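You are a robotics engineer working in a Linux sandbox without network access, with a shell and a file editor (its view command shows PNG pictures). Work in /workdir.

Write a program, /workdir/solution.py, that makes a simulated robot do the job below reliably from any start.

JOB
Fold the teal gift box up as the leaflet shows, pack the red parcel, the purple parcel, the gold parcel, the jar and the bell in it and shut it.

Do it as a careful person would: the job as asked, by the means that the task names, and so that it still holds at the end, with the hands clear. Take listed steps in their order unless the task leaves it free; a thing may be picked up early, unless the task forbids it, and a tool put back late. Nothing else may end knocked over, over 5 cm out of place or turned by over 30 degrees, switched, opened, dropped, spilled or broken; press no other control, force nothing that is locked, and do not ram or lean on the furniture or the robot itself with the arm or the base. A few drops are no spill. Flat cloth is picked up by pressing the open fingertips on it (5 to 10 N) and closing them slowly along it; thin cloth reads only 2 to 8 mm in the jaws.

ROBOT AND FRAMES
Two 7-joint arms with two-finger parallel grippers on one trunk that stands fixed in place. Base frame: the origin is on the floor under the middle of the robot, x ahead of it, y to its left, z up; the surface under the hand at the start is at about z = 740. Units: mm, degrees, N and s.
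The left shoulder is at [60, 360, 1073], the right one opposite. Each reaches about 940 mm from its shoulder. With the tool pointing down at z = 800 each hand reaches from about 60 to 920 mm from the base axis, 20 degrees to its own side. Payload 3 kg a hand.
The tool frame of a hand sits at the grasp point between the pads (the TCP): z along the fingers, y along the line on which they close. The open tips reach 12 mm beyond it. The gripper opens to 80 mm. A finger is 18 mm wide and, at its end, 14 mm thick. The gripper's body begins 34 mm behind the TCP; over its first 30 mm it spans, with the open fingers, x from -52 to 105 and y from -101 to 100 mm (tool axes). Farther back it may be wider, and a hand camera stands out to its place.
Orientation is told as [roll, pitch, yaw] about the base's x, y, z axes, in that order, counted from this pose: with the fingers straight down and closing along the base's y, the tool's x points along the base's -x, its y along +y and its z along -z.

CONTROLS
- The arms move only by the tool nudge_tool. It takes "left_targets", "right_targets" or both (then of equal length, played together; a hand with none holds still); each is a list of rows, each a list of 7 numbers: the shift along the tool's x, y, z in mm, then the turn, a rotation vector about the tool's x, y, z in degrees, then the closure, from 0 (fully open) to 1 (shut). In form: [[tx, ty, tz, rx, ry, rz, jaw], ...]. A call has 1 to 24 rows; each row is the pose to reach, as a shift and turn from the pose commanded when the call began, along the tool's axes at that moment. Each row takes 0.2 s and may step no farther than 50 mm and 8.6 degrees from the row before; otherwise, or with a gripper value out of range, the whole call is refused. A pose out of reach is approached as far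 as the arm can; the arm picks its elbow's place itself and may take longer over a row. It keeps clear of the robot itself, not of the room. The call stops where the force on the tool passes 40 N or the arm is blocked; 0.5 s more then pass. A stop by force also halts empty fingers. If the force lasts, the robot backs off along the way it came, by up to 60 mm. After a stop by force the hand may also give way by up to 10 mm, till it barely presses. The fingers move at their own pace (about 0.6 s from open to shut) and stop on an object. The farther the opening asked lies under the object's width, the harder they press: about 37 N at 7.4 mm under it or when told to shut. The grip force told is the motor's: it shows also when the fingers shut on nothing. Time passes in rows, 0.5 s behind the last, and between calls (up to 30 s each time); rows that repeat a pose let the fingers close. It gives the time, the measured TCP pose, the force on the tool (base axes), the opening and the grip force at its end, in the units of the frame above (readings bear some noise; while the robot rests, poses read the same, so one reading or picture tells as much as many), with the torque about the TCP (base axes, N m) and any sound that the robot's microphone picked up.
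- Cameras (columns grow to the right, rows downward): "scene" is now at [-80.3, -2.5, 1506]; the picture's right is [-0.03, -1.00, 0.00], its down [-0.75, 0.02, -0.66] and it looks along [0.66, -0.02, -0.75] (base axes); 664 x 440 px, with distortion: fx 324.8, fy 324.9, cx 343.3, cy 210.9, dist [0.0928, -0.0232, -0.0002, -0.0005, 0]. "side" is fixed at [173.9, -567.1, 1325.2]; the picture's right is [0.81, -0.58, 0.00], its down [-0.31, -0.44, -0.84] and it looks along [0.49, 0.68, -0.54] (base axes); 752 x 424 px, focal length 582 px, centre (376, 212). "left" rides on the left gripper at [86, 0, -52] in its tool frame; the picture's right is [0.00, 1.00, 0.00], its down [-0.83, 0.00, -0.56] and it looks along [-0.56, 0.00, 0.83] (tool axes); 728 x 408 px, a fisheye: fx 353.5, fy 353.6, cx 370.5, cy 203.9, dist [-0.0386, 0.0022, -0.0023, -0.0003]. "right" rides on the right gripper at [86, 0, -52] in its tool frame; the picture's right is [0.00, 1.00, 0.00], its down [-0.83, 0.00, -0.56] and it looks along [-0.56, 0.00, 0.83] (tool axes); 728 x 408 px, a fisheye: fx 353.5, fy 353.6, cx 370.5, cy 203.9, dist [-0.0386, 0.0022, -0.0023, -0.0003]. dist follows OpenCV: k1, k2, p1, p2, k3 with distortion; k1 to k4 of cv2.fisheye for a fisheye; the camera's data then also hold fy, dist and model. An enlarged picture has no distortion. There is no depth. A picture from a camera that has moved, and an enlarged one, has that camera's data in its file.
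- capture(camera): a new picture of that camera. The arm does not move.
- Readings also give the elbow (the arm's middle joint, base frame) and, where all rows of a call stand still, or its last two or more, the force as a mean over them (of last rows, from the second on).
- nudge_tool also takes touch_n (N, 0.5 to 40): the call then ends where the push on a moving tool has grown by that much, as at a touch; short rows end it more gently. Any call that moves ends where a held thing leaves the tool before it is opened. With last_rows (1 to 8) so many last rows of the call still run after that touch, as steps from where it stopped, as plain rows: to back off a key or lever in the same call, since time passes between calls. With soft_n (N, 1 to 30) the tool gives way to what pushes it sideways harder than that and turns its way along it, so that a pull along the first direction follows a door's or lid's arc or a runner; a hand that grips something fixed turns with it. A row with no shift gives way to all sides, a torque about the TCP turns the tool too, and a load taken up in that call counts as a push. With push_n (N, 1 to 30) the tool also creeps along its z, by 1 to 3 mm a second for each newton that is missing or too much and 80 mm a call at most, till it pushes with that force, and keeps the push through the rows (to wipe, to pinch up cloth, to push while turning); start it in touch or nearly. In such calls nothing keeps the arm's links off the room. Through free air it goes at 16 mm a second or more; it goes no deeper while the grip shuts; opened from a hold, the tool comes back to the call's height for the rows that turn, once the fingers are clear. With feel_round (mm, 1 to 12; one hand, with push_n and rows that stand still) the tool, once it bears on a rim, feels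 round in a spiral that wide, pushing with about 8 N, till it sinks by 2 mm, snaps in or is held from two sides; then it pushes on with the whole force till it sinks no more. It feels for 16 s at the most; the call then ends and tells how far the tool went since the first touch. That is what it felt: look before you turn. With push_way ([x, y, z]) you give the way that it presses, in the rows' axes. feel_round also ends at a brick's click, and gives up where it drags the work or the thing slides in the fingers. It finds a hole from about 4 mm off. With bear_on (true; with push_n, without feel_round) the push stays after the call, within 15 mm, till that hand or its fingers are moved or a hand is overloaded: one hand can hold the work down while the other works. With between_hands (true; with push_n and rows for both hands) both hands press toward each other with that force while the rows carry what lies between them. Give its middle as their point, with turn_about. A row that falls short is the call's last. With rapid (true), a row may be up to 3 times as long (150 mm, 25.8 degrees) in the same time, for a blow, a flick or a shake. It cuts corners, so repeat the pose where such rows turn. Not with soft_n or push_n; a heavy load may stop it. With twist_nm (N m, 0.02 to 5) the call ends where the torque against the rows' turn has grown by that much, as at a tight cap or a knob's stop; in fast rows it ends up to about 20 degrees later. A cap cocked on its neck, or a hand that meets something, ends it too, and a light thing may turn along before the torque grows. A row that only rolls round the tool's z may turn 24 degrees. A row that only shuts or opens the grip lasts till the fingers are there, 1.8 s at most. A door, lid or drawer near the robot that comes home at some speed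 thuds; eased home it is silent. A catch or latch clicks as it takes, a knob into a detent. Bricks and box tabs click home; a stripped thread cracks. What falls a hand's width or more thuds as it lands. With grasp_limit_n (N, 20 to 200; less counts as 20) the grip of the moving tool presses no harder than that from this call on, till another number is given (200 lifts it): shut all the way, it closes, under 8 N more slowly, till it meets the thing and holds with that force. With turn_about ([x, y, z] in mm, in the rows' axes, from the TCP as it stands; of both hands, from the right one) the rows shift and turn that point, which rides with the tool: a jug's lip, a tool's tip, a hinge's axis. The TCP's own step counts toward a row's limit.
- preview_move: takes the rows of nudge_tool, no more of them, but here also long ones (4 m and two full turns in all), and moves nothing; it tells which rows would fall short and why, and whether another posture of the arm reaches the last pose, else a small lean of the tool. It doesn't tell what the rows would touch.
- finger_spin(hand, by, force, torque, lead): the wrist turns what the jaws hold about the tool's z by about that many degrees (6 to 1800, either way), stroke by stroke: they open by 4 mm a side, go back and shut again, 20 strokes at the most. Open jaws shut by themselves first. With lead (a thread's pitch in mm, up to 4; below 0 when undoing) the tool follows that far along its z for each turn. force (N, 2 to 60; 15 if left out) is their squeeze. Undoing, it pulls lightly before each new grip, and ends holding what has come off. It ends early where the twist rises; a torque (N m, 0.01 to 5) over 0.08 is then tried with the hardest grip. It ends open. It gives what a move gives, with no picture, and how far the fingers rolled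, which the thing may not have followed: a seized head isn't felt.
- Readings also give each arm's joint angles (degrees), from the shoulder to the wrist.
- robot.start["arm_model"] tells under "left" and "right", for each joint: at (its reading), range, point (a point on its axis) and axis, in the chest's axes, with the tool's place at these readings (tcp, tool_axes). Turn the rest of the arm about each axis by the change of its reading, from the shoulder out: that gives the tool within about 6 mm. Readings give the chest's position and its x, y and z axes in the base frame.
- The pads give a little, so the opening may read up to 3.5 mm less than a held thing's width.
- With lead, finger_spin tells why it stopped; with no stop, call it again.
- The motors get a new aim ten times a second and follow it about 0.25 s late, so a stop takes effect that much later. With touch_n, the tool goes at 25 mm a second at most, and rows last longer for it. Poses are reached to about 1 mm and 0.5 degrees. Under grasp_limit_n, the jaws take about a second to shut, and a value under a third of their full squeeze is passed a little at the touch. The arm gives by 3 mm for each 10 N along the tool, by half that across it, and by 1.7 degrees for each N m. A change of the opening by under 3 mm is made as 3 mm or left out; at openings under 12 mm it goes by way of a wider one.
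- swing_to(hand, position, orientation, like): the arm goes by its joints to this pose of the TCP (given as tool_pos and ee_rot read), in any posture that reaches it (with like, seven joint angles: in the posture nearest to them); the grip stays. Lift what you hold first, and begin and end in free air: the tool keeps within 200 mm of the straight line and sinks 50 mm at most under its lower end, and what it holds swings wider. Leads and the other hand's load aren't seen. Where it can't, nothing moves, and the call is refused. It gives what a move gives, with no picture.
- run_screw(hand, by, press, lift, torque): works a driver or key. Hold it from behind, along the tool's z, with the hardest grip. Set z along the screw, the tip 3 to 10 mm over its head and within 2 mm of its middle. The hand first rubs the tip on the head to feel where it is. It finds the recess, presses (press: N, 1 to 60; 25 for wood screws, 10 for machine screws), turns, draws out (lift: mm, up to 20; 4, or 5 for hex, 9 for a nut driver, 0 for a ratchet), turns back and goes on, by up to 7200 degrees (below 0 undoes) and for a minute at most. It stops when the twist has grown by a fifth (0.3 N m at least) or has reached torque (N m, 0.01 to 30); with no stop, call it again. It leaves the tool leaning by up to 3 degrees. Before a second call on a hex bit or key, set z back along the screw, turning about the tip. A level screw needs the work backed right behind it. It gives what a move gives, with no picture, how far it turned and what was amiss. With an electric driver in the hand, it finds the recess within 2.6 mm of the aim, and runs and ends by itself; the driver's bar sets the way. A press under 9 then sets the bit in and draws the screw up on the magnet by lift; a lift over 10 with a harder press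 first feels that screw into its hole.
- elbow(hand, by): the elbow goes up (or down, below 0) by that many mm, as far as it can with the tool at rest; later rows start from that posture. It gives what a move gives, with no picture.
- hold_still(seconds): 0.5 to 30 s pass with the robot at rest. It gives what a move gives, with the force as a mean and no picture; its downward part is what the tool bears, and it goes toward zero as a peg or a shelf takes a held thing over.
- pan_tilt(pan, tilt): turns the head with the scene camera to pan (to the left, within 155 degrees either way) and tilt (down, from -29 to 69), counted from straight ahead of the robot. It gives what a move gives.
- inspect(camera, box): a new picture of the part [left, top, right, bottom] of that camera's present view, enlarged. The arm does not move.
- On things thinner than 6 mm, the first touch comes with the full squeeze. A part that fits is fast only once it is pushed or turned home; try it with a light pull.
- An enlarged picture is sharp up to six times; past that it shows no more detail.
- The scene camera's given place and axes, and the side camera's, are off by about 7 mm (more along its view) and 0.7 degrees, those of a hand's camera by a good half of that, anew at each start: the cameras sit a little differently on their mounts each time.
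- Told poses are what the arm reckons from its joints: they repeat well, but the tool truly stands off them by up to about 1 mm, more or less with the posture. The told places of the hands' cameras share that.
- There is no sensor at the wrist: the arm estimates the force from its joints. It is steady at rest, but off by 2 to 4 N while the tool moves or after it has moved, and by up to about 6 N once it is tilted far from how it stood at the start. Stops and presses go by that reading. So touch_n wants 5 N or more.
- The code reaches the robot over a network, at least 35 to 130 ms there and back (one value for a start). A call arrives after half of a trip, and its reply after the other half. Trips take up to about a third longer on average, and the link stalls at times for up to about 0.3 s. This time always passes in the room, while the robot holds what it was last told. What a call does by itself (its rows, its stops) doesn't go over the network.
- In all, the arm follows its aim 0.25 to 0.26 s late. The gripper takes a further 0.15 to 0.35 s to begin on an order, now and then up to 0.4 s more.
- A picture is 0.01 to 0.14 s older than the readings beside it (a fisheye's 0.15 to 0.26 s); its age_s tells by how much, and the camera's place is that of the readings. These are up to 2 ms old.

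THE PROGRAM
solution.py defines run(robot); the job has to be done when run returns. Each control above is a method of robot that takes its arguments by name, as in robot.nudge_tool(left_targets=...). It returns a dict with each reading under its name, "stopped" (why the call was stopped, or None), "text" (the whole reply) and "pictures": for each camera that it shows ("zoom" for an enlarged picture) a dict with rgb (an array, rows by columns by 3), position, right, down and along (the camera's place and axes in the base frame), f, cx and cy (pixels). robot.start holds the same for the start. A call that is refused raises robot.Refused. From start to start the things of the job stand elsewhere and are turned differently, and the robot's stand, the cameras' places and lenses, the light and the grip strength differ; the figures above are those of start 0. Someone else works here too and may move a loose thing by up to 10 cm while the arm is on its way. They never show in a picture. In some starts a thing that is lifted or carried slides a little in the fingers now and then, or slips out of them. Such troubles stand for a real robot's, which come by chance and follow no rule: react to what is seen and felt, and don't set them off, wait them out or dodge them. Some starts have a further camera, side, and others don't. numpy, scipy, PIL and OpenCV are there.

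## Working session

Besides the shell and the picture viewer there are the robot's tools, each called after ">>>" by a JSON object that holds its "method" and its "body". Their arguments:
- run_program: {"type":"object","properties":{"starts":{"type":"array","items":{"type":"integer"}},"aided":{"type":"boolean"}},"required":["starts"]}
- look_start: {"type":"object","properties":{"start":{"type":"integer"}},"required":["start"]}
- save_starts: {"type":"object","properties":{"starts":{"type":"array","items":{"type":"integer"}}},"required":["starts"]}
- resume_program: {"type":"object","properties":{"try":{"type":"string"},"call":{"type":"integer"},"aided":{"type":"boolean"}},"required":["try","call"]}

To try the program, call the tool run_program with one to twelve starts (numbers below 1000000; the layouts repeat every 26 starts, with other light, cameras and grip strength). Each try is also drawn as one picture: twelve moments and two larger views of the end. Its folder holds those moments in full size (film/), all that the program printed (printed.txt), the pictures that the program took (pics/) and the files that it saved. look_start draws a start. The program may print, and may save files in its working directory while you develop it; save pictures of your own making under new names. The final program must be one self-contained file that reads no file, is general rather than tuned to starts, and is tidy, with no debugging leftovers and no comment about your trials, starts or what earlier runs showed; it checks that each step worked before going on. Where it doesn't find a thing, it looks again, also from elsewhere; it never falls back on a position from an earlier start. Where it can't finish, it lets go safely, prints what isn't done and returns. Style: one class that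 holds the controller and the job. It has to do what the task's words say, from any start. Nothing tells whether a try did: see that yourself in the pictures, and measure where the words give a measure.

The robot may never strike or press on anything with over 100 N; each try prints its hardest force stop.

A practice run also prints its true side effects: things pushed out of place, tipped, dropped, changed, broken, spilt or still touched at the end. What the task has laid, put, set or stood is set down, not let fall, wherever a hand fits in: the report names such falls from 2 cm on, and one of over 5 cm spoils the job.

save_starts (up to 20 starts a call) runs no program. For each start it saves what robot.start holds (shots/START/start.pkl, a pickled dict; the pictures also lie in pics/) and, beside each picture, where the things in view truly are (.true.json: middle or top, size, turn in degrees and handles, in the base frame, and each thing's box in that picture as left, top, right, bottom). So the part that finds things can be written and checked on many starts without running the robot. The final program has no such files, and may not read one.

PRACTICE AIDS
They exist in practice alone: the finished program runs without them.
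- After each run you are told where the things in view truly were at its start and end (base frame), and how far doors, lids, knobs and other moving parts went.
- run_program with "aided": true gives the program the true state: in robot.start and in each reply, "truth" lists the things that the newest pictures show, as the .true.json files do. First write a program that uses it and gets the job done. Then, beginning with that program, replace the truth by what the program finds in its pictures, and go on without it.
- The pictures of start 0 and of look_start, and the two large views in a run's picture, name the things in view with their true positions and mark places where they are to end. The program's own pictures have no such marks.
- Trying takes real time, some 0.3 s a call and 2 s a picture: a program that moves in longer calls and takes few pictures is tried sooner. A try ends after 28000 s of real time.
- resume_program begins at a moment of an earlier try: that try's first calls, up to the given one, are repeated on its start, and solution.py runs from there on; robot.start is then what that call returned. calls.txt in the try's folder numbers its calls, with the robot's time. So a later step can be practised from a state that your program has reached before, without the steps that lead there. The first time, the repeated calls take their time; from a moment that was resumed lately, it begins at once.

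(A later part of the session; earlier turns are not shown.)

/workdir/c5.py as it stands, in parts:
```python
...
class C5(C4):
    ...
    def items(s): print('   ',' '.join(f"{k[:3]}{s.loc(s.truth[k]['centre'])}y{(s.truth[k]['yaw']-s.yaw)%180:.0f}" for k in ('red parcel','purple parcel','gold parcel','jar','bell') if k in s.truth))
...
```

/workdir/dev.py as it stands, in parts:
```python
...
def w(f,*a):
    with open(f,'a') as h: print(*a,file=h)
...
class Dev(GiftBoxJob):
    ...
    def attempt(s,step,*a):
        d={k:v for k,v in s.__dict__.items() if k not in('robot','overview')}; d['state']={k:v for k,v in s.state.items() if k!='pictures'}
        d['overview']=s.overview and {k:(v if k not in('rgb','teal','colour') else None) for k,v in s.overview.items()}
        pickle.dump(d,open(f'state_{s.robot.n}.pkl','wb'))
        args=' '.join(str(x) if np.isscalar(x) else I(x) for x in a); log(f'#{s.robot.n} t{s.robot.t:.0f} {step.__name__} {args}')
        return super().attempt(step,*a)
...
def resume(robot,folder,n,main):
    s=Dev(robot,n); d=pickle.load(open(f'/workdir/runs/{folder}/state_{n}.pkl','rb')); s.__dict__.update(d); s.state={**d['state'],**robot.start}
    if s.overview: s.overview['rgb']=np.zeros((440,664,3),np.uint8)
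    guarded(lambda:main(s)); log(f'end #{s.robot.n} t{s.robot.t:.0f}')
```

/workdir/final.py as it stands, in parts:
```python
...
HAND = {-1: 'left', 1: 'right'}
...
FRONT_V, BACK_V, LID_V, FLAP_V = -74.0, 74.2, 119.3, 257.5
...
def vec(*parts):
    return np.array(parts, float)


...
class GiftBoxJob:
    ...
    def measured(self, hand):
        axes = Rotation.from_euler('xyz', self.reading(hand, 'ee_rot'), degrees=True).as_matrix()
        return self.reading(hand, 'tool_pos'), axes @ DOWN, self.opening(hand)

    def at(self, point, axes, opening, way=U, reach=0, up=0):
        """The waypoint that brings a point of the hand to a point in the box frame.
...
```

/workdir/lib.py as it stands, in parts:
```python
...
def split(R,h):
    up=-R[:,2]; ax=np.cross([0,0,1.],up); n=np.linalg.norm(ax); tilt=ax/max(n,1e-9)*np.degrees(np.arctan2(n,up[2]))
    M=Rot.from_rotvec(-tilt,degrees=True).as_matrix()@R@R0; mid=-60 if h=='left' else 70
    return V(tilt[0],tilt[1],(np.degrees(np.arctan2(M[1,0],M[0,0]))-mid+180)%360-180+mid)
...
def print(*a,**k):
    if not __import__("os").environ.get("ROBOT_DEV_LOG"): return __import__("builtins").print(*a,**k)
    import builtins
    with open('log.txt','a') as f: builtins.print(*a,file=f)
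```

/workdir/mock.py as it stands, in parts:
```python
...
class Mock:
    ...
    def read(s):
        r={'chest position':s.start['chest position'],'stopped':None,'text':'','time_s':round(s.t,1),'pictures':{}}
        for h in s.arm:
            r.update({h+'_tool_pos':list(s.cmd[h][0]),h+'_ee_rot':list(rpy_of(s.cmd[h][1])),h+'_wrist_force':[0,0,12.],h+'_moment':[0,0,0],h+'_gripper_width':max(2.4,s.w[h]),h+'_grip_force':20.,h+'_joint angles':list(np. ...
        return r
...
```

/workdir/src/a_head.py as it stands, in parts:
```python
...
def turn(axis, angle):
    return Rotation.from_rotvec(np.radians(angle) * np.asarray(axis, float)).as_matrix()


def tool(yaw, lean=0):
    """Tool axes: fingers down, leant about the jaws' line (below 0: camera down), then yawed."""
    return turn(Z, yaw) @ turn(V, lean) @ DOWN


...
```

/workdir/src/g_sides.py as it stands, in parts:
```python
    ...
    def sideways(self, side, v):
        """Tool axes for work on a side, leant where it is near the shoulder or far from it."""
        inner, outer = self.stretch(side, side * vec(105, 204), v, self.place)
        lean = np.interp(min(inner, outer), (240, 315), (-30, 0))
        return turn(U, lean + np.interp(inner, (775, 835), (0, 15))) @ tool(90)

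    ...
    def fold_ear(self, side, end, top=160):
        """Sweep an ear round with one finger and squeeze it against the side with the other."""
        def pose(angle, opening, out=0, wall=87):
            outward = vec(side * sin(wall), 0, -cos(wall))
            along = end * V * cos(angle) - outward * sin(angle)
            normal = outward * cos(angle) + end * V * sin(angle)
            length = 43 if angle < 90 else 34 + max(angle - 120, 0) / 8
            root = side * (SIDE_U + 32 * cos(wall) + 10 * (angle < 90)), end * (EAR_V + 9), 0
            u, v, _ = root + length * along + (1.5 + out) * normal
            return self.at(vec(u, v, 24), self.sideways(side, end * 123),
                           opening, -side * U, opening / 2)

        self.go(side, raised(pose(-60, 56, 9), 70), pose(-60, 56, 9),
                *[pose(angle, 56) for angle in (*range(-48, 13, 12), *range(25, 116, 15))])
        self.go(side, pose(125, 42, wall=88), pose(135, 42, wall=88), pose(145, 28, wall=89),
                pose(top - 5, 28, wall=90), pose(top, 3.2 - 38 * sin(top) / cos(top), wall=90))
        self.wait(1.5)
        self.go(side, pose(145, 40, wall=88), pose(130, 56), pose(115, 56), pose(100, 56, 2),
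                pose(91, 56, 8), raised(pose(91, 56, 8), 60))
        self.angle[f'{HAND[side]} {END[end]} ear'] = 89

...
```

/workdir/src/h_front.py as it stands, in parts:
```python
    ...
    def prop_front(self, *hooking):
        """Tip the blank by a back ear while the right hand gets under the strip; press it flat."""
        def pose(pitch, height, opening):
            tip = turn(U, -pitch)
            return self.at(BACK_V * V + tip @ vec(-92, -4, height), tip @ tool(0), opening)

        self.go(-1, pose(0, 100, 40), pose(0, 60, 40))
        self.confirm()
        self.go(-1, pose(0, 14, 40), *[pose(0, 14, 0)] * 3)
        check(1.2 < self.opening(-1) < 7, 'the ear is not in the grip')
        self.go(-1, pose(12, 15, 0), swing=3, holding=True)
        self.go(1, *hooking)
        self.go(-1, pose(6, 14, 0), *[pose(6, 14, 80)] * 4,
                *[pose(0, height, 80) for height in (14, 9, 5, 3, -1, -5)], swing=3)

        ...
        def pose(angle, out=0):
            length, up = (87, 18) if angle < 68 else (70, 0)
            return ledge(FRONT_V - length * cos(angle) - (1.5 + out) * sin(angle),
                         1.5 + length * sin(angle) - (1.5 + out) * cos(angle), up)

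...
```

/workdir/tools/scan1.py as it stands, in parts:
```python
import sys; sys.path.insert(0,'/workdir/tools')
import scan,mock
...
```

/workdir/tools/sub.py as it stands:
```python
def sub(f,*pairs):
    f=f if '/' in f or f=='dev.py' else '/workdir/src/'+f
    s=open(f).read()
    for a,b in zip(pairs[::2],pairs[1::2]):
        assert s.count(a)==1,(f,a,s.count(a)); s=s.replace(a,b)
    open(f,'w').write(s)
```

>>> {"method": "resume_program", "body": {"try": "109_start13", "call": 245, "aided": true}}

```text
start 13: the program ran to its end; ended at 510 s after 68 calls; force stops 1, the hardest at 48 N; side effects: none; picture: runs/113_start13/film.png
truly, at the start (base frame, mm): teal gift box middle [402.0, 179.0, 741.0], turned 19.0 degrees; red parcel middle [299.0, -54.0, 757.0], turned -152.0 degrees; teal gift box inside top [401.0, 180.0, 743.0], turned 19.0 degrees; purple parcel middle [625.0, -159.0, 757.0], turned -20.0 degrees; gold parcel middle [253.0, -198.0, 757.0], turned 94.0 degrees; jar middle [460.0, -80.0, 756.0], turned -15.0 degrees; bell middle [456.0, -173.0, 757.0], turned 2.0 degrees; wooden elephant middle [514.0, -452.0, 791.0], turned -86.0 degrees; red saddle middle [398.0, -345.0, 760.0], turned -5.0 degrees; wish box leaflet middle [716.0, 140.0, 873.0], turned -91.0 degrees; teal gift box right front ear middle [570.0, 132.0, 741.0], turned to -0.0 degrees (shut 90.0, open 0.0); teal gift box right side middle [538.0, 226.0, 741.0], turned to 0.0 degrees (shut 90.0, open 0.0); red wheel with axle middle [398.0, -470.0, 768.0], turned -69.0 degrees; teal gift box front wall middle [433.0, 87.0, 741.0], turned to -0.0 degrees (shut 90.0, open 0.0); teal gift box wall top middle [441.0, 63.0, 741.0], turned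 to -0.0 degrees (shut 90.0, open 0.0); teal gift box inner wall middle [450.0, 39.0, 741.0], turned to 0.0 degrees (shut 90.0, open 0.0)
truly, at the end (base frame, mm): teal gift box middle [339.0, 152.0, 742.0], turned -87.0 degrees; red parcel middle [747.0, -204.0, 757.0], turned -151.0 degrees; teal gift box inside top [341.0, 152.0, 743.0], turned -87.0 degrees; purple parcel middle [625.0, -159.0, 757.0], turned -20.0 degrees; gold parcel middle [253.0, -198.0, 757.0], turned 94.0 degrees; jar middle [508.0, -84.0, 757.0], turned -15.0 degrees; bell middle [456.0, -173.0, 757.0], turned 2.0 degrees; teal gift box left back ear middle [405.0, 251.0, 763.0], turned to 88.9 degrees (shut 90.0, open 0.0); teal gift box left side middle [332.0, 273.0, 764.0], turned to 91.6 degrees (shut 90.0, open 0.0); teal gift box inner wall middle [230.0, 146.0, 805.0], turned to 1.3 degrees (shut 90.0, open 0.0); teal gift box wall top middle [236.0, 147.0, 780.0], turned to 22.9 degrees (shut 90.0, open 0.0); teal gift box left front ear middle [264.0, 241.0, 763.0], turned to 90.5 degrees (shut 90.0, open 0.0); teal gift box back wall middle [436.0, 158.0, 742.0], turned to 0.2 degrees (shut 90.0, open 0.0); teal gift box front wall middle [251.0, 147.0, 759.0], turned to 51.8 degrees (shut 90.0, open 0.0); teal gift box right front ear middle [273.0, 56.0, 763.0], turned to 88.7 degrees (shut 90.0, open 0.0); teal gift box left lid wing middle [522.0, 297.0, 742.0], turned to 1.2 degrees (shut 90.0, open 0.0)
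truly, parts that move: teal gift box right front ear turns from 90 (shut) to 0 (open) degrees: -0 at the start, -0 to 108.7 on the way, 88.7 at the end; teal gift box right side turns from 90 (shut) to 0 (open) degrees: 0 at the start, 0 to 92.1 on the way, 91.6 at the end; teal gift box front wall turns from 90 (shut) to 0 (open) degrees: -0 at the start, -0 to 91.4 on the way, 51.8 at the end; teal gift box wall top turns from 90 (shut) to 0 (open) degrees: -0 at the start, -0 to 45.4 on the way, 22.9 at the end; teal gift box inner wall turns from 90 (shut) to 0 (open) degrees: 0 at the start, 0 to 12.4 on the way, 1.3 at the end; teal gift box right back ear turns from 90 (shut) to 0 (open) degrees: 88.5 at the start, 88.5 to 88.5 on the way, 88.5 at the end; teal gift box left side turns from 90 (shut) to 0 (open) degrees: 92 at the start, 91.6 to 92 on the way, 91.6 at the end; teal gift box left back ear turns from 90 (shut) to 0 (open) degrees: 89.2 at the start, 88.9 to 90 on the way, 88.9 at the end
```

```bash
cd /workdir; grep -E 'roll_front|slow' runs/113_start13/full.txt | cut -c1-200 | head -24; ls runs/113_start13/pics | tail -12; ls runs/113_start13/film
```

```text
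#291 t494 roll_front:1152 R(33 -100 96) F(-1 -4 0) w36.5 g0 q(5 36 59 137 -78 27 36) LB89 IW5 WT6 LS92 FW91 BW0 RF90 LW1 LF90
#292 t495 roll_front:1157 R(33 -95 95) F(-2 -5 0) w36.5 g0 q(5 37 59 136 -78 27 35) LB89 IW8 WT11 LS92 FW91 RF90 BW0 LW1 LF90
#293 t496 roll_front:1157 R(33 -90 94) F(-1 -7 -0) w36.3 g0 q(5 37 58 136 -78 27 35) LB89 IW11 WT14 LS92 FW91 RF97 BW0 LW1 LF98
#294 t497 roll_front:1157 R(34 -86 92) F(1 -7 2) w36.1 g0 q(5 37 58 136 -78 27 34) LB89 IW12 WT18 LS92 FW91 RF107 BW0 LW1 LF107
#295 t498 roll_front:1157 R(33 -83 91) F(2 -8 1) w36.1 g0 q(5 38 57 136 -78 27 34) LB89 IW12 WT23 FW91 LS92 RF108 BW0 LW1 LF109
#296 t498 roll_front:1157 R(34 -79 88) F(2 -8 1) w36.1 g0 q(5 38 57 135 -78 26 34) LB89 IW12 WT30 FW91 LS92 RF109 BW0 LW1 LF109
#297 t499 roll_front:1157 R(33 -76 85) F(2 -7 2) w36.1 g0 q(5 38 56 135 -79 26 34) LB89 IW12 WT36 FW91 LS92 RF109 BW0 LW1 LF109
#298 t500 roll_front:1157 R(33 -74 82) F(3 -9 5) w36.1 g0 q(7 38 55 134 -81 27 36) LB89 IW12 WT39 FW91 LS92 RF109 BW0 LW1 RS92
#299 t501 roll_front:1157 R(33 -73 80) F(2 -12 9) w35.7 g0 q(8 37 54 134 -84 27 39) LB89 IW12 WT39 FW91 LS92 RF109 BW0 LW1 RS92
#302 t502 roll_front:1157 R(33 -73 77) F(4 -14 15) w35.7 g0 q(10 37 53 134 -87 28 42) LB89 IW12 WT40 FW91 LS92 RF109 BW0 RS92 LW1
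#305 t503 roll_front:1157 R(33 -73 76) F(7 -17 24) w35.7 g0 q(11 36 52 134 -89 29 44) LB89 IW10 WT42 FW91 LS92 RF106 BW0 RS92 LW1
#308 t504 roll_front:1157 R(33 -73 74) F(9 -19 31) w35.7 g0 q(13 36 51 134 -92 30 47) LB89 WT44 IW9 FW91 LS92 RF101 BW0 RS92 LW1
#311 t505 roll_front:1157 R(33 -71 76) F(2 -1 8) w37.2 g0 q(14 34 51 134 -93 31 49) LB89 WT43 IW9 FW90 LS92 RF91 BW-0 RS92 LW1
  #311 roll_front:1157 STOP stopped in row 1 (right hand): the force on the tool passed its limit at 48 N (the readings are from after the stop); the commanded pose is 
345_right.json
345_right.png
346_left.json
346_left.png
348_right.json
348_right.png
349_left.json
349_left.png
351_right.json
351_right.png
352_left.json
352_left.png
00_413s.png
01_413s.png
02_430s.png
03_430s.png
04_455s.png
05_455s.png
06_459s.png
07_459s.png
08_486s.png
09_486s.png
10_510s.png
11_510s.png
```

```bash
cd /workdir; ls runs/113_start13/pics | grep png | tr '\n' ' '; python - <<'E'
import glob
from PIL import Image
fs=sorted(glob.glob('/workdir/runs/113_start13/pics/*.png'))[-8:]
W=Image.new('RGB',(1456,816))
for i,f in enumerate([fs[0],fs[1],fs[6],fs[7]]): W.paste(Image.open(f),((i%2)*728,(i//2)*408))
W.save('/tmp/v.png')
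E
```

```text
285_right.png 290_zoom.png 291_scene.png 295_zoom.png 296_right.png 298_zoom.png 299_right.png 309_zoom.png 310_scene.png 316_zoom.png 317_left.png 318_right.png 320_zoom.png 321_left.png 322_right.png 330_zoom.png 331_left.png 332_right.png 342_right.png 343_left.png 345_right.png 346_left.png 348_right.png 349_left.png 351_right.png 352_left.png 
```

View /tmp/v.png

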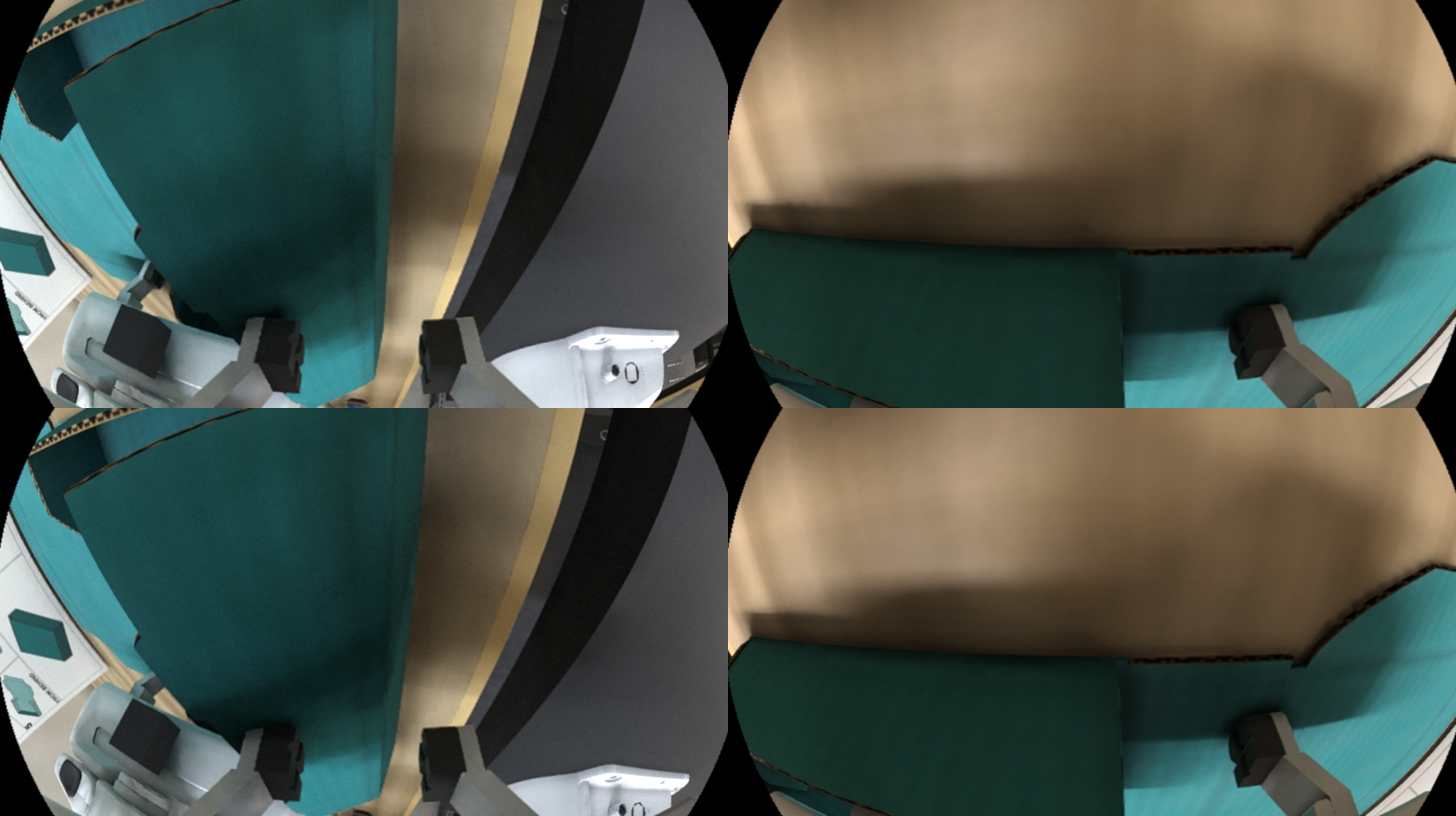

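```bash
cd /workdir; grep -E '^#(1[4-7][0-9]) ' runs/111_start39/full.txt | cut -c1-210 | tail -22; echo; grep -E 'push_side|fold_ear' runs/111_start65/full.txt | cut -c1-210 | head -12; echo;  grep -E 'push_side|fold_ear' runs/108_start2000/full.txt | cut -c1-250 | head -6
```

```text
#146 t241 drag:853 R(122 0 112) F(1 -3 -1) w39.7 g0 q(-26 33 74 145 -55 39 93) RS61 RB0 RF0 BW-0 FW0 WT0 RW0 IW0 LID0
#147 t246 park:644 L(-415 168 310) F(1 -0 1) w80.0 g0 q(-20 -14 -3 138 -1 57 -23) R(636 159 306) F(1 0 -0) w79.5 g0 q(-114 68 112 136 -59 89 25) 
#148 t247 park:644 L(-415 168 310) F(1 0 1) w80.0 g0 q(-20 -14 -3 138 -1 57 -23) R(665 169 310) F(1 -1 -1) w79.5 g0 q(-114 67 111 132 -60 89 22) 
#149 t252 set_elbow:634 R(665 168 310) F(1 -1 -0) w79.5 g0 q(-24 -14 0 137 0 57 -23) 
#152 t257 station:736 L(-51 102 122) F(0 1 1) w49.9 g0 q(10 0 18 156 -0 24 -63) R(175 10 132) F(1 -1 -0) w0.0 g31 q(7 -2 44 156 3 25 48) RS61 LB0 BW-0 RB0 LID0 RF0 LS56 LW1 FL0
#153 t259 set_elbow:634 R(176 11 132) F(0 -2 -1) w0.0 g31 q(-45 31 87 152 -53 40 87) RS61 LB0 BW-0 RB0 LID0 RF0 LS56 LW1 FL0
#154 t262 set_elbow:634 L(-52 103 122) F(-0 -1 -0) w49.9 g0 q(-66 32 84 152 -56 40 -24) RS61 LB0 BW-0 RB0 LID0 RF0 LS56 LW1 FL0
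#155 t263 station:740 L(-76 55 122) F(1 0 2) w49.9 g0 q(-80 32 95 161 -59 38 -22) R(175 10 132) F(1 -1 -1) w0.0 g31 q(-45 31 87 152 -53 40 87) RS61 LB0 LS56 RB0 BW-0 RF0 LW1 LF-0 LID0
#159 t265 hold_down:1003 L(-62 61 67) F(-1 0 -0) w49.9 g0 q(-53 28 68 156 -67 29 -14) LB0 BW-0 LS56 RS61 RB0 LID0 LW1 RF0 LF-0
#163 t268 hold_down:1005 L(-62 61 15) F(-3 -3 26) w49.9 g0 q(-40 37 52 151 -83 28 -3) BW0 LB0 LS56 RS61 LID-0 RB0 LW1 RF0 FW0
#167 t272 push_side:1028 R(108 25 39) F(11 -3 2) w0.0 g31 q(-10 42 55 136 -67 37 99) RS138 BW0 RB-6 LB0 LS56 RF-6 LID-0 LW1 FW0
#168 t273 push_side:1031 R(102 26 30) F(19 -3 17) w0.0 g31 q(-8 44 54 135 -69 37 101) RS151 RB-40 BW0 LB0 LS56 RF-40 LID-0 LW1 FW0
#169 t282 push_side:1032 L(-62 61 15) F(-4 -2 26) w49.9 g0 q(-40 37 52 151 -83 28 -3) R(100 25 27) F(11 0 8) w0.0 g31 q(-7 45 53 134 -69 37 101) RS160 RB-75 BW0 LB0 LS56 RF-75 LID-0 LW1 FW0
#170 t284 push_side:1033 R(146 26 119) F(1 -1 -2) w0.0 g31 q(-32 32 76 146 -54 39 89) BW0 LB0 LS56 RS95 RB-42 LID-0 LW1 RF-42 FW0
#171 t290 fold_ear:1049 R(125 -103 37) F(1 0 0) w55.7 g0 q(46 17 17 155 -13 10 73) RF25 BW0 LB0 LS56 RS96 LID-0 WT1 FW-2 IW1
#172 t293 back_off:657 L(-65 66 137) F(2 -0 1) w57.7 g0 q(-80 31 98 159 -52 40 -26) RF21 RS96 BW0 WT1 LB0 FW-1 LS56 IW1 LID0
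#173 t296 back_off:657 R(126 -101 157) F(1 -1 -2) w60.6 g0 q(38 -8 30 157 13 32 55) RF5 BW0 LB0 LS56 RS95 LID0 FW-1 LF-0 RB-42
#173 t296 fold_side 1
#174 t300 park:644 L(-367 152 300) F(0 0 -0) w79.8 g0 q(-127 45 117 141 -42 70 3) R(589 156 302) F(0 -1 -1) w79.5 g0 q(3 -22 -17 145 -8 56 -9) LB0 LS56 LW1
#175 t302 park:644 L(-418 166 310) F(0 0 0) w79.8 g0 q(-128 41 113 135 -40 69 8) R(661 175 313) F(1 -2 -2) w79.5 g0 q(3 -16 -25 137 -8 57 -17) LB0
#176 t306 set_elbow:634 L(-418 166 310) F(0 1 0) w79.8 g0 q(-24 -14 1 137 -0 57 -23) LB0
#177 t308 set_elbow:634 R(663 173 310) F(1 -0 -1) w79.5 g0 q(-23 -14 -0 138 -0 56 -23) LB0

#162 t253 push_side:1028 R(108 25 38) F(10 -1 2) w0.0 g30 q(-9 43 55 135 -66 37 99) RS138 BW0 RB-6 LB0 LS57 RF-6 LID-0 LW1 FW0
#163 t254 push_side:1031 R(102 25 30) F(21 -2 20) w0.0 g29 q(-8 45 54 134 -68 38 100) RS151 RB-38 BW0 LB0 LS57 RF-38 LID-0 LW1 FW0
#164 t263 push_side:1032 L(-63 61 15) F(-5 -1 27) w50.0 g0 q(-40 37 51 151 -82 28 -4) R(99 25 26) F(10 -0 8) w0.0 g29 q(-7 45 53 133 -69 38 100) RS160 RB-75 BW0 LB0 LS57 RF-75 LID-0 LW1 FW0
#165 t265 push_side:1033 R(146 25 118) F(0 1 -0) w0.0 g30 q(-31 32 75 145 -53 40 88) BW0 LB0 LS57 RS94 RB-42 LID-0 RF-42 LW1 FW0
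#166 t271 fold_ear:1049 R(119 -67 36) F(-0 0 -0) w55.9 g0 q(47 19 12 151 -14 11 73) RF116 RS91 BW0 LB0 LS57 FW-0 WT0 LID-0 IW0
#167 t273 fold_ear:1051 R(115 -44 36) F(0 0 0) w17.0 g0 q(45 20 12 148 -14 13 70) RF159 RS88 BW0 LB0 LS57 FW-0 RB-42 LID-0 WT0
#168 t275 fold_ear:1053 L(-63 61 15) F(-3 -0 27) w50.0 g0 q(-40 37 51 151 -82 28 -4) R(115 -44 36) F(0 1 0) w17.0 g0 q(45 20 12 148 -14 13 70) RF159 RS88 BW0 LB0 LS57 FW-0 RB-42 LID-0 WT0
#169 t277 fold_ear:1054 R(117 -89 96) F(-0 1 -1) w56.2 g0 q(44 6 21 155 -3 20 68) BW0 RF89 LB0 LS57 RS86 LID-0 LW1 FW0 WT0
#170 t282 fold_ear:1049 R(120 67 36) F(1 2 -0) w56.2 g0 q(40 25 7 138 -10 17 56) RB118 RS90 BW0 LB0 LS57 RW0 RF89 LID-0 LW1
#171 t283 fold_ear:1051 R(115 44 36) F(2 2 -1) w16.6 g0 q(43 24 7 140 -10 16 59) RB160 RS89 BW0 LB0 LS57 RF89 LID-0 LW1 RW0
#172 t285 fold_ear:1053 L(-62 62 15) F(-3 -0 27) w50.0 g0 q(-40 37 51 151 -82 28 -4) R(115 44 36) F(2 2 -1) w16.6 g1 q(43 24 7 140 -10 16 59) RB160 RS89 BW0 LB0 LS57 RF89 LID-0 LW1 RW0
#173 t287 fold_ear:1054 R(118 88 96) F(0 2 -1) w55.9 g0 q(37 17 9 137 -7 26 52) BW0 RB89 LB0 LS57 RS86 RW0 LID-0 LW1 FW0

#143 t191 push_side:1016 R(108 -21 39) F(9 -3 3) w0.0 g34 q(11 53 42 102 -49 46 80) RS137 RF-4 LS58 BW0 LB0 RB-4 FW0 LF0 WT-0
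#144 t192 push_side:1019 R(101 -20 31) F(17 -5 18) w0.0 g34 q(12 55 43 100 -50 46 81) RS149 RF-31 LS58 BW0 LB0 RB-31 FW0 LF0 WT-0
#145 t200 push_side:1020 L(-57 17 16) F(-6 0 19) w49.6 g0 q(-52 42 46 138 -59 23 -48) R(99 -20 27) F(7 -1 8) w0.0 g34 q(12 55 42 100 -50 46 81) RS159 RF-72 LS58 BW0 RB-72 LB0 FW0 LF0 WT-0
#146 t203 push_side:1021 R(146 -21 119) F(-0 -1 -0) w0.0 g34 q(0 42 51 111 -44 49 76) LS58 BW0 RS94 LB0 RF-40 FW0 LF0 RB-40 WT-0
#147 t207 fold_ear:1037 R(120 -68 37) F(-1 -1 0) w56.0 g0 q(10 49 44 111 -52 42 86) RF113 RS90 LS58 BW0 LB0 FW-0 WT-0 LF0 IW-0
#148 t208 fold_ear:1039 R(115 -44 36) F(-1 -0 -1) w14.6 g0 q(10 51 43 107 -50 43 83) RF162 RS88 LS58 BW0 LB0 FW-0 RB-40 LF0 WT-0
```

```bash
cd /workdir; grep -c 'fold_ear' runs/{08,09,10,11}*/full.txt 2>/dev/null | grep -v ':0' | wc -l; grep -E 'fold_ear.*STOP' runs/{06,07,08,09,10,11}*/log.txt | cut -c1-170; echo; grep -E 'fold_side' runs/{09,10}*/printed.txt | cut -c1-170; python - <<'E'
import glob,re,collections
c=collections.Counter()
for f in glob.glob('/workdir/runs/0[6-9]*/full.txt')+glob.glob('/workdir/runs/1*/full.txt'):
    L=open(f).read().split('\n')
    for a,b in zip(L,L[1:]):
        if 'push_side' in a and 'fold_ear' in b:
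            k='RS' if ' R(' in a else 'LS'
            m=re.search(k+r'(\d+)',a)
            if m: c[k,int(m.group(1))]+=1
print(sorted(c.items()))
E
```

```text
28
runs/076_start46/log.txt:  #152 fold_ear:953 STOP  short by 9.0 mm and 0.0 degrees)
runs/076_start46/log.txt:  #177 fold_ear:953 STOP  short by 7.0 mm and 0.0 degrees)
runs/076_start46/log.txt:  #205 fold_ear:953 STOP  short by 7.0 mm and 0.0 degrees)
runs/098_start16/log.txt:  #137 fold_ear:1016 STOP stopped in row 10 (right hand): the force on the tool passed its limit at 40 N (the readings are from after the stop); 
runs/098_start16/log.txt:  #162 fold_ear:1016 STOP stopped in row 7 (right hand): the force on the tool passed its limit at 40 N (the readings are from after the stop); t
runs/111_start39/log.txt:  #171 fold_ear:1049 STOP stopped in row 18 (right hand): the force on the tool passed its limit at 40 N (the readings are from after the stop); 
runs/111_start39/log.txt:  #212 fold_ear:1049 STOP stopped in row 17 (right hand): the force on the tool passed its limit at 47 N (the readings are from after the stop); 
runs/111_start39/log.txt:  #253 fold_ear:1049 STOP stopped in row 17 (right hand): the force on the tool passed its limit at 49 N (the readings are from after the stop); 

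runs/099_start2003/printed.txt:fold_side: stopped in row 10 (right hand): the force on the tool passed its limit at 40 N (the readings are from after the stop); the comma
[(('LS', 94), 45), (('LS', 95), 4), (('RS', 93), 1), (('RS', 94), 45), (('RS', 95), 5)]
```

```bash
cd /workdir; grep -E '^ *#(13[4-8]|16[0-3]) ' runs/098_start16/full.txt | cut -c1-230; cat runs/099_start2003/printed.txt | cut -c1-300; grep -n -B3 -A2 'stopped' runs/099_start2003/calls.txt | cut -c1-200 | head -20; python - <<'E'
import glob,re,collections
for f in glob.glob('/workdir/runs/0[6-9]*/full.txt')+glob.glob('/workdir/runs/1*/full.txt'):
    L=open(f).read().split('\n')
    for a,b in zip(L,L[1:]):
        if 'push_side' in a and 'fold_ear' in b:
            k='RS' if ' R(' in a else 'LS'
            m=re.search(k+r'(\d+)',a)
            if m and int(m.group(1))==95: print(f[14:30],b[:60],re.findall(r'(?:RF|LB|RS|LS|FW|BW)-?\d+',b))
E
```

```text
#134 t196 fold_ear:1018 R(116 -44 37) F(2 -2 1) w17.1 g1 q(13 51 43 106 -50 44 83) RF158 RS88 LS50 BW0 LB0 FW-0 RB-39 LF-0 WT0
#135 t198 fold_ear:1020 L(-57 17 16) F(-3 -2 21) w49.6 g0 q(-57 40 46 142 -62 21 -46) R(116 -44 37) F(1 -2 1) w17.1 g0 q(13 51 43 106 -50 44 83) RF158 RS88 LS50 BW0 LB0 FW-0 RB-39 LF-0 WT0
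#136 t200 fold_ear:1021 R(117 -90 96) F(0 -1 0) w56.1 g0 q(10 42 49 114 -46 45 86) RF88 LS50 BW0 LB0 RS85 FW-0 LF-0 WT0 IW-0
#137 t203 fold_ear:1016 R(205 95 44) F(1 0 2) w56.2 g0 q(3 54 42 98 -46 48 65) RB-39 LS50 BW0 LB0 FW0 RS85 RW1 LF-0 WT0
  #137 fold_ear:1016 STOP stopped in row 10 (right hand): the force on the tool passed its limit at 40 N (the readings are from after the stop); the commanded pose is
#138 t206 back_off:642 L(-65 17 135) F(1 -0 -1) w57.8 g0 q(-87 31 82 149 -40 34 -61) RB-39 RS85 RW1 LS50 LB0 BW0 LF-0 FW0 RF88
#162 t237 fold_ear:1016 R(203 94 44) F(1 -1 0) w55.8 g0 q(2 54 42 98 -47 48 66) RB-39 LS50 BW0 LB0 RS85 FW0 RW1 LF-0 WT0
  #162 fold_ear:1016 STOP stopped in row 7 (right hand): the force on the tool passed its limit at 40 N (the readings are from after the stop); the commanded pose is 
#163 t240 back_off:642 L(-64 16 136) F(2 -1 -0) w57.8 g0 q(-87 30 82 149 -40 34 -61) RB-39 RS85 RW1 LS50 LB0 BW0 LF-0 FW0 RF88
rock: the side's edge is not between the fingers
fold_side: stopped in row 10 (right hand): the force on the tool passed its limit at 40 N (the readings are from after the stop); the commanded pose is now the measured one
Done.
094_start3/full. #181 t291 fold_ear:996 L(-120 67 36) F(2 2 1) w55.8 g0 q(-66 ['LB119', 'RS92', 'LS91', 'RF88', 'BW0', 'FW0']
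076_start2/full. #148 t225 fold_ear:953 R(120 -68 36) F(-0 -1 -0) w55.9 g0 q( ['RF109', 'RS90', 'LS55', 'BW0', 'LB0', 'FW-0']
076_start10/full #197 t291 fold_ear:953 R(120 -67 36) F(2 -1 -3) w55.9 g0 q(3 ['RF110', 'RS90', 'LS50', 'BW0', 'LB0', 'FW-0']
098_start13/full #150 t238 fold_ear:1016 R(120 -67 36) F(-2 -2 0) w56.3 g0 q( ['RF116', 'RS92', 'LS57', 'BW0', 'LB0', 'FW-0']
111_start39/full #171 t290 fold_ear:1049 R(125 -103 37) F(1 0 0) w55.7 g0 q(4 ['RF25', 'BW0', 'LB0', 'LS56', 'RS96', 'FW-2']
111_start39/full #353 t606 fold_ear:1049 L(-119 67 37) F(-0 1 1) w56.0 g1 q(- ['LB115', 'RS92', 'LS91', 'RF88', 'BW0', 'FW0']
109_start13/full #170 t281 fold_ear:1041 R(120 -67 36) F(-2 -2 1) w55.9 g1 q( ['RF115', 'RS92', 'BW0', 'LB0', 'LS57', 'FW-0']
109_start13/full #229 t387 fold_ear:1041 L(-120 67 37) F(1 1 2) w56.1 g0 q(-5 ['LB118', 'LS91', 'RS88', 'RF89', 'BW0', 'FW0']
111_start65/full #226 t379 fold_ear:1049 L(-119 67 36) F(0 3 1) w55.5 g0 q(-5 ['LB113', 'RS92', 'LS91', 'RF88', 'BW0', 'FW0']
```

```bash
cd /workdir; python - <<'E'
import sys; sys.path.insert(0,'/workdir/tools')
from sub import sub
sub('h_front.py','''        def pose(pitch, height, opening):
            tip = turn(U, -pitch)
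            return self.at(BACK_V * V + tip @ vec(-92, -4, height), tip @ tool(0), opening)
''','''        def pose(pitch, height, opening, v=-4):
            tip = turn(U, -pitch)
            return self.at(BACK_V * V + tip @ vec(-92, v, height), tip @ tool(0), opening)
''','''                *[pose(0, height, 80) for height in (14, 9, 5, 3, -1, -5)], swing=3)''',
'''                *[pose(0, height, 80, 10) for height in (14, 9, 5, 3, -1, -5)], swing=3)''')
sub('g_sides.py','''        """Sweep an ear round with one finger and squeeze it against the side with the other."""
''','''        """Sweep an ear round with one finger and squeeze it against the side with the other.

        The finger rises on the way, which lifts the ear over the edge of the flat card.
        """
''','''            return self.at(vec(u, v, 24), self.sideways(side, end * 123),
                           opening, -side * U, opening / 2)''','''            return self.at(vec(u, v, np.interp(angle, (-12, 55), (12, 24))),
                           self.sideways(side, end * 123), opening, -side * U, opening / 2)''')
E
python tools/build.py
cat > solution.py <<'E'
import sys; sys.path.insert(0,'/workdir')
from dev import *
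def main(s):
    s.aim={h:s.measured(h) for h in HAND}; s.aim[1]=(*s.aim[1][:2],0)
    s.robot.n=170
    go=Dev.go
    def slow(s,hand,*w,**k):
        if sys._getframe(1).f_code.co_name=='fold_ear' and len(w)>10:
            go(s,hand,*w[:5])
            for m in w[5:]: go(s,hand,m)
        else: go(s,hand,*w,**k)
    Dev.go=slow
    s.attempt(s.fold_ear,1,-1)
def run(robot): resume(robot,'111_start39',173,main)
E
```

```text
(no output)
```

>>> {"method": "resume_program", "body": {"try": "111_start39", "call": 170, "aided": true}}

```text
start 39: the program ran to its end; ended at 299 s after 14 calls; force stops 0; side effects: wish box is still touched; wish box back is still touched; picture: runs/114_start39/film.png
truly, at the start (base frame, mm): teal gift box middle [402.0, 179.0, 741.0], turned 19.0 degrees; red parcel middle [299.0, -54.0, 757.0], turned -152.0 degrees; teal gift box inside top [401.0, 180.0, 743.0], turned 19.0 degrees; purple parcel middle [625.0, -159.0, 757.0], turned -20.0 degrees; gold parcel middle [253.0, -198.0, 757.0], turned 94.0 degrees; jar middle [460.0, -80.0, 756.0], turned -15.0 degrees; bell middle [456.0, -173.0, 757.0], turned 2.0 degrees; wish box leaflet middle [716.0, 140.0, 873.0], turned -91.0 degrees; wooden elephant middle [514.0, -452.0, 791.0], turned -86.0 degrees; teal gift box right side middle [538.0, 226.0, 741.0], turned to 0.0 degrees (shut 90.0, open 0.0); teal gift box right front ear middle [570.0, 132.0, 741.0], turned to -0.0 degrees (shut 90.0, open 0.0); teal gift box right back ear middle [506.0, 317.0, 741.0], turned to 0.0 degrees (shut 90.0, open 0.0); red saddle middle [398.0, -345.0, 760.0], turned -5.0 degrees; red wheel with axle middle [398.0, -470.0, 768.0], turned -69.0 degrees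; teal gift box right lid wing middle [466.0, 403.0, 741.0], turned to 0.0 degrees (shut 90.0, open 0.0); teal gift box front wall middle [433.0, 87.0, 741.0], turned to -0.0 degrees (shut 90.0, open 0.0)
truly, at the end (base frame, mm): teal gift box middle [313.0, 123.0, 741.0], turned -91.0 degrees; red parcel middle [747.0, -205.0, 757.0], turned -151.0 degrees; teal gift box inside top [315.0, 123.0, 743.0], turned -91.0 degrees; purple parcel middle [625.0, -159.0, 757.0], turned -20.0 degrees; gold parcel middle [253.0, -198.0, 757.0], turned 94.0 degrees; jar middle [496.0, -97.0, 757.0], turned -15.0 degrees; bell middle [456.0, -173.0, 757.0], turned 2.0 degrees; teal gift box back wall middle [410.0, 122.0, 741.0], turned to 0.1 degrees (shut 90.0, open 0.0); teal gift box right front ear middle [240.0, 29.0, 766.0], turned to 88.7 degrees (shut 90.0, open 0.0); teal gift box left back ear middle [411.0, 256.0, 760.0], turned to 0.0 degrees (shut 90.0, open 0.0); teal gift box left side middle [314.0, 257.0, 760.0], turned to 56.2 degrees (shut 90.0, open 0.0); teal gift box right side middle [311.0, 0.0, 764.0], turned to 86.0 degrees (shut 90.0, open 0.0); teal gift box lid middle [501.0, 121.0, 742.0], turned to -0.1 degrees (shut 90.0, open 0.0); teal gift box left lid wing middle [506.0, 255.0, 742.0], turned to 0.9 degrees (shut 90.0, open 0.0); teal gift box front wall middle [216.0, 124.0, 742.0], turned to -0.0 degrees (shut 90.0, open 0.0); teal gift box wall top middle [190.0, 124.0, 742.0], turned to 1.3 degrees (shut 90.0, open 0.0)
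truly, parts that move: teal gift box right side turns from 90 (shut) to 0 (open) degrees: 0 at the start, 0 to 159.9 on the way, 86 at the end; teal gift box right front ear turns from 90 (shut) to 0 (open) degrees: -0 at the start, -76 to 158.9 on the way, 88.7 at the end; teal gift box right back ear turns from 90 (shut) to 0 (open) degrees: 0 at the start, -76 to 0.4 on the way, -42.7 at the end; teal gift box right lid wing turns from 90 (shut) to 0 (open) degrees: 0 at the start, 0 to 0.3 on the way, 0.3 at the end; teal gift box front wall turns from 90 (shut) to 0 (open) degrees: -0 at the start, -3.3 to 0.3 on the way, -0 at the end; teal gift box lid flap turns from 90 (shut) to 0 (open) degrees: 0 at the start, 0 to 0 on the way, 0 at the end; teal gift box back wall turns from 90 (shut) to 0 (open) degrees: -0 at the start, -0.2 to 0.8 on the way, 0.1 at the end; teal gift box lid turns from 90 (shut) to 0 (open) degrees: 0 at the start, -0.1 to 0.2 on the way, -0.1 at the end
```

```bash
cd /workdir; cut -c1-200 runs/114_start39/full.txt
```

```text
#170 t280 fold_ear 1 -1
#171 t284 fold_ear:1052 R(180 -119 25) F(2 -1 -0) w55.7 g0 q(47 16 13 164 -15 3 75) RF-13 BW0 LB0 LS56 RS94 LID-0 LW1 FW0 LF0
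#172 t285 fold_ear:1052 R(172 -122 25) F(0 -1 -1) w55.7 g0 q(48 16 14 163 -15 3 76) RF-3 BW0 LB0 LS56 RS95 LID-0 LW1 FW0 LF0
#173 t286 fold_ear:1052 R(163 -123 28) F(1 -2 -2) w55.7 g0 q(48 16 15 162 -14 5 76) RF6 BW0 LB0 LS56 RS95 LID-0 LW1 WT0 IW0
#174 t287 fold_ear:1052 R(154 -123 30) F(2 -1 -1) w55.7 g0 q(48 16 16 160 -14 6 76) RF16 BW0 LB0 LS56 RS95 LID-0 LW1 WT0 IW0
#175 t287 fold_ear:1052 R(146 -120 32) F(4 -2 0) w55.1 g0 q(47 16 16 159 -13 7 76) RF24 BW0 LB0 LS56 RS96 LID-0 WT0 LW1 FW-1
#176 t288 fold_ear:1052 R(136 -115 34) F(5 -5 -1) w55.1 g0 q(47 17 17 158 -13 8 76) RF35 BW1 LB0 LS56 RS98 WT2 FW-3 LID-0 IW2
#177 t289 fold_ear:1052 R(127 -107 37) F(4 -3 -1) w55.4 g0 q(46 17 18 156 -12 10 75) RF52 BW0 LB0 LS56 RS92 FW-0 WT1 IW1 LID-0
#178 t290 fold_ear:1052 R(122 -97 37) F(1 -2 -3) w55.7 g0 q(45 18 17 154 -12 11 74) RF68 BW0 LB0 LS56 RS92 FW-0 WT1 IW1 LID-0
#179 t291 fold_ear:1052 R(119 -85 37) F(-0 -2 0) w55.7 g0 q(44 18 17 153 -12 12 72) RF84 BW0 LB0 RS91 LS56 FW-0 WT1 IW1 LID-0
#180 t292 fold_ear:1052 R(117 -76 37) F(2 -3 -1) w55.7 g0 q(43 19 17 152 -12 12 71) RF99 BW0 RS92 LB0 LS56 FW-0 WT1 IW1 LID-0
#181 t293 fold_ear:1052 R(119 -66 37) F(1 -1 -1) w55.7 g0 q(42 19 17 151 -12 13 70) RF116 RS91 BW0 LB0 LS56 FW-0 WT1 LID-0 IW1
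#182 t294 fold_ear:1054 R(115 -44 36) F(1 -1 -2) w16.8 g0 q(40 20 17 149 -12 14 68) RF159 RS89 BW0 LB0 LS56 FW-0 RB-43 LID-0 WT1
#183 t296 fold_ear:1056 L(-62 62 15) F(-2 0 24) w49.9 g0 q(-40 37 52 151 -83 28 -3) R(115 -44 36) F(1 -1 -2) w16.8 g1 q(40 20 16 149 -12 14 68) RF159 RS89 BW0 LB0 LS56 FW-0 RB-43 LID-0 WT1
#184 t299 fold_ear:1057 R(117 -89 98) F(0 0 -3) w55.7 g0 q(38 6 27 155 1 22 64) BW0 RF89 LB0 LS56 RS86 LID-0 LW1 FW-0 WT1
end #184 t299
```

```bash
cd /workdir; python - <<'E'
import sys; sys.path.insert(0,'/workdir/tools')
from sub import sub
sub('g_sides.py','''            return self.at(vec(u, v, np.interp(angle, (-12, 55), (12, 24))),
                           self.sideways(side, end * 123), opening, -side * U, opening / 2)

''','''            height = np.interp(angle, (-12, 55), (12 + 24 * abs(axes[1, 2]), 24))
            return self.at(vec(u, v, height), axes, opening, -side * U, opening / 2)

        axes = self.sideways(side, end * 123)
''')
E
python tools/build.py; awk 'length>100' final.py | wc -l; python -m pyflakes final.py 2>&1 | head; cp final.py solution.py; cp final.py /tmp/final_115.py; rm -rf /tmp/src_115; cp -r src /tmp/src_115
```

```text
0
python3.13: No module named pyflakes
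```

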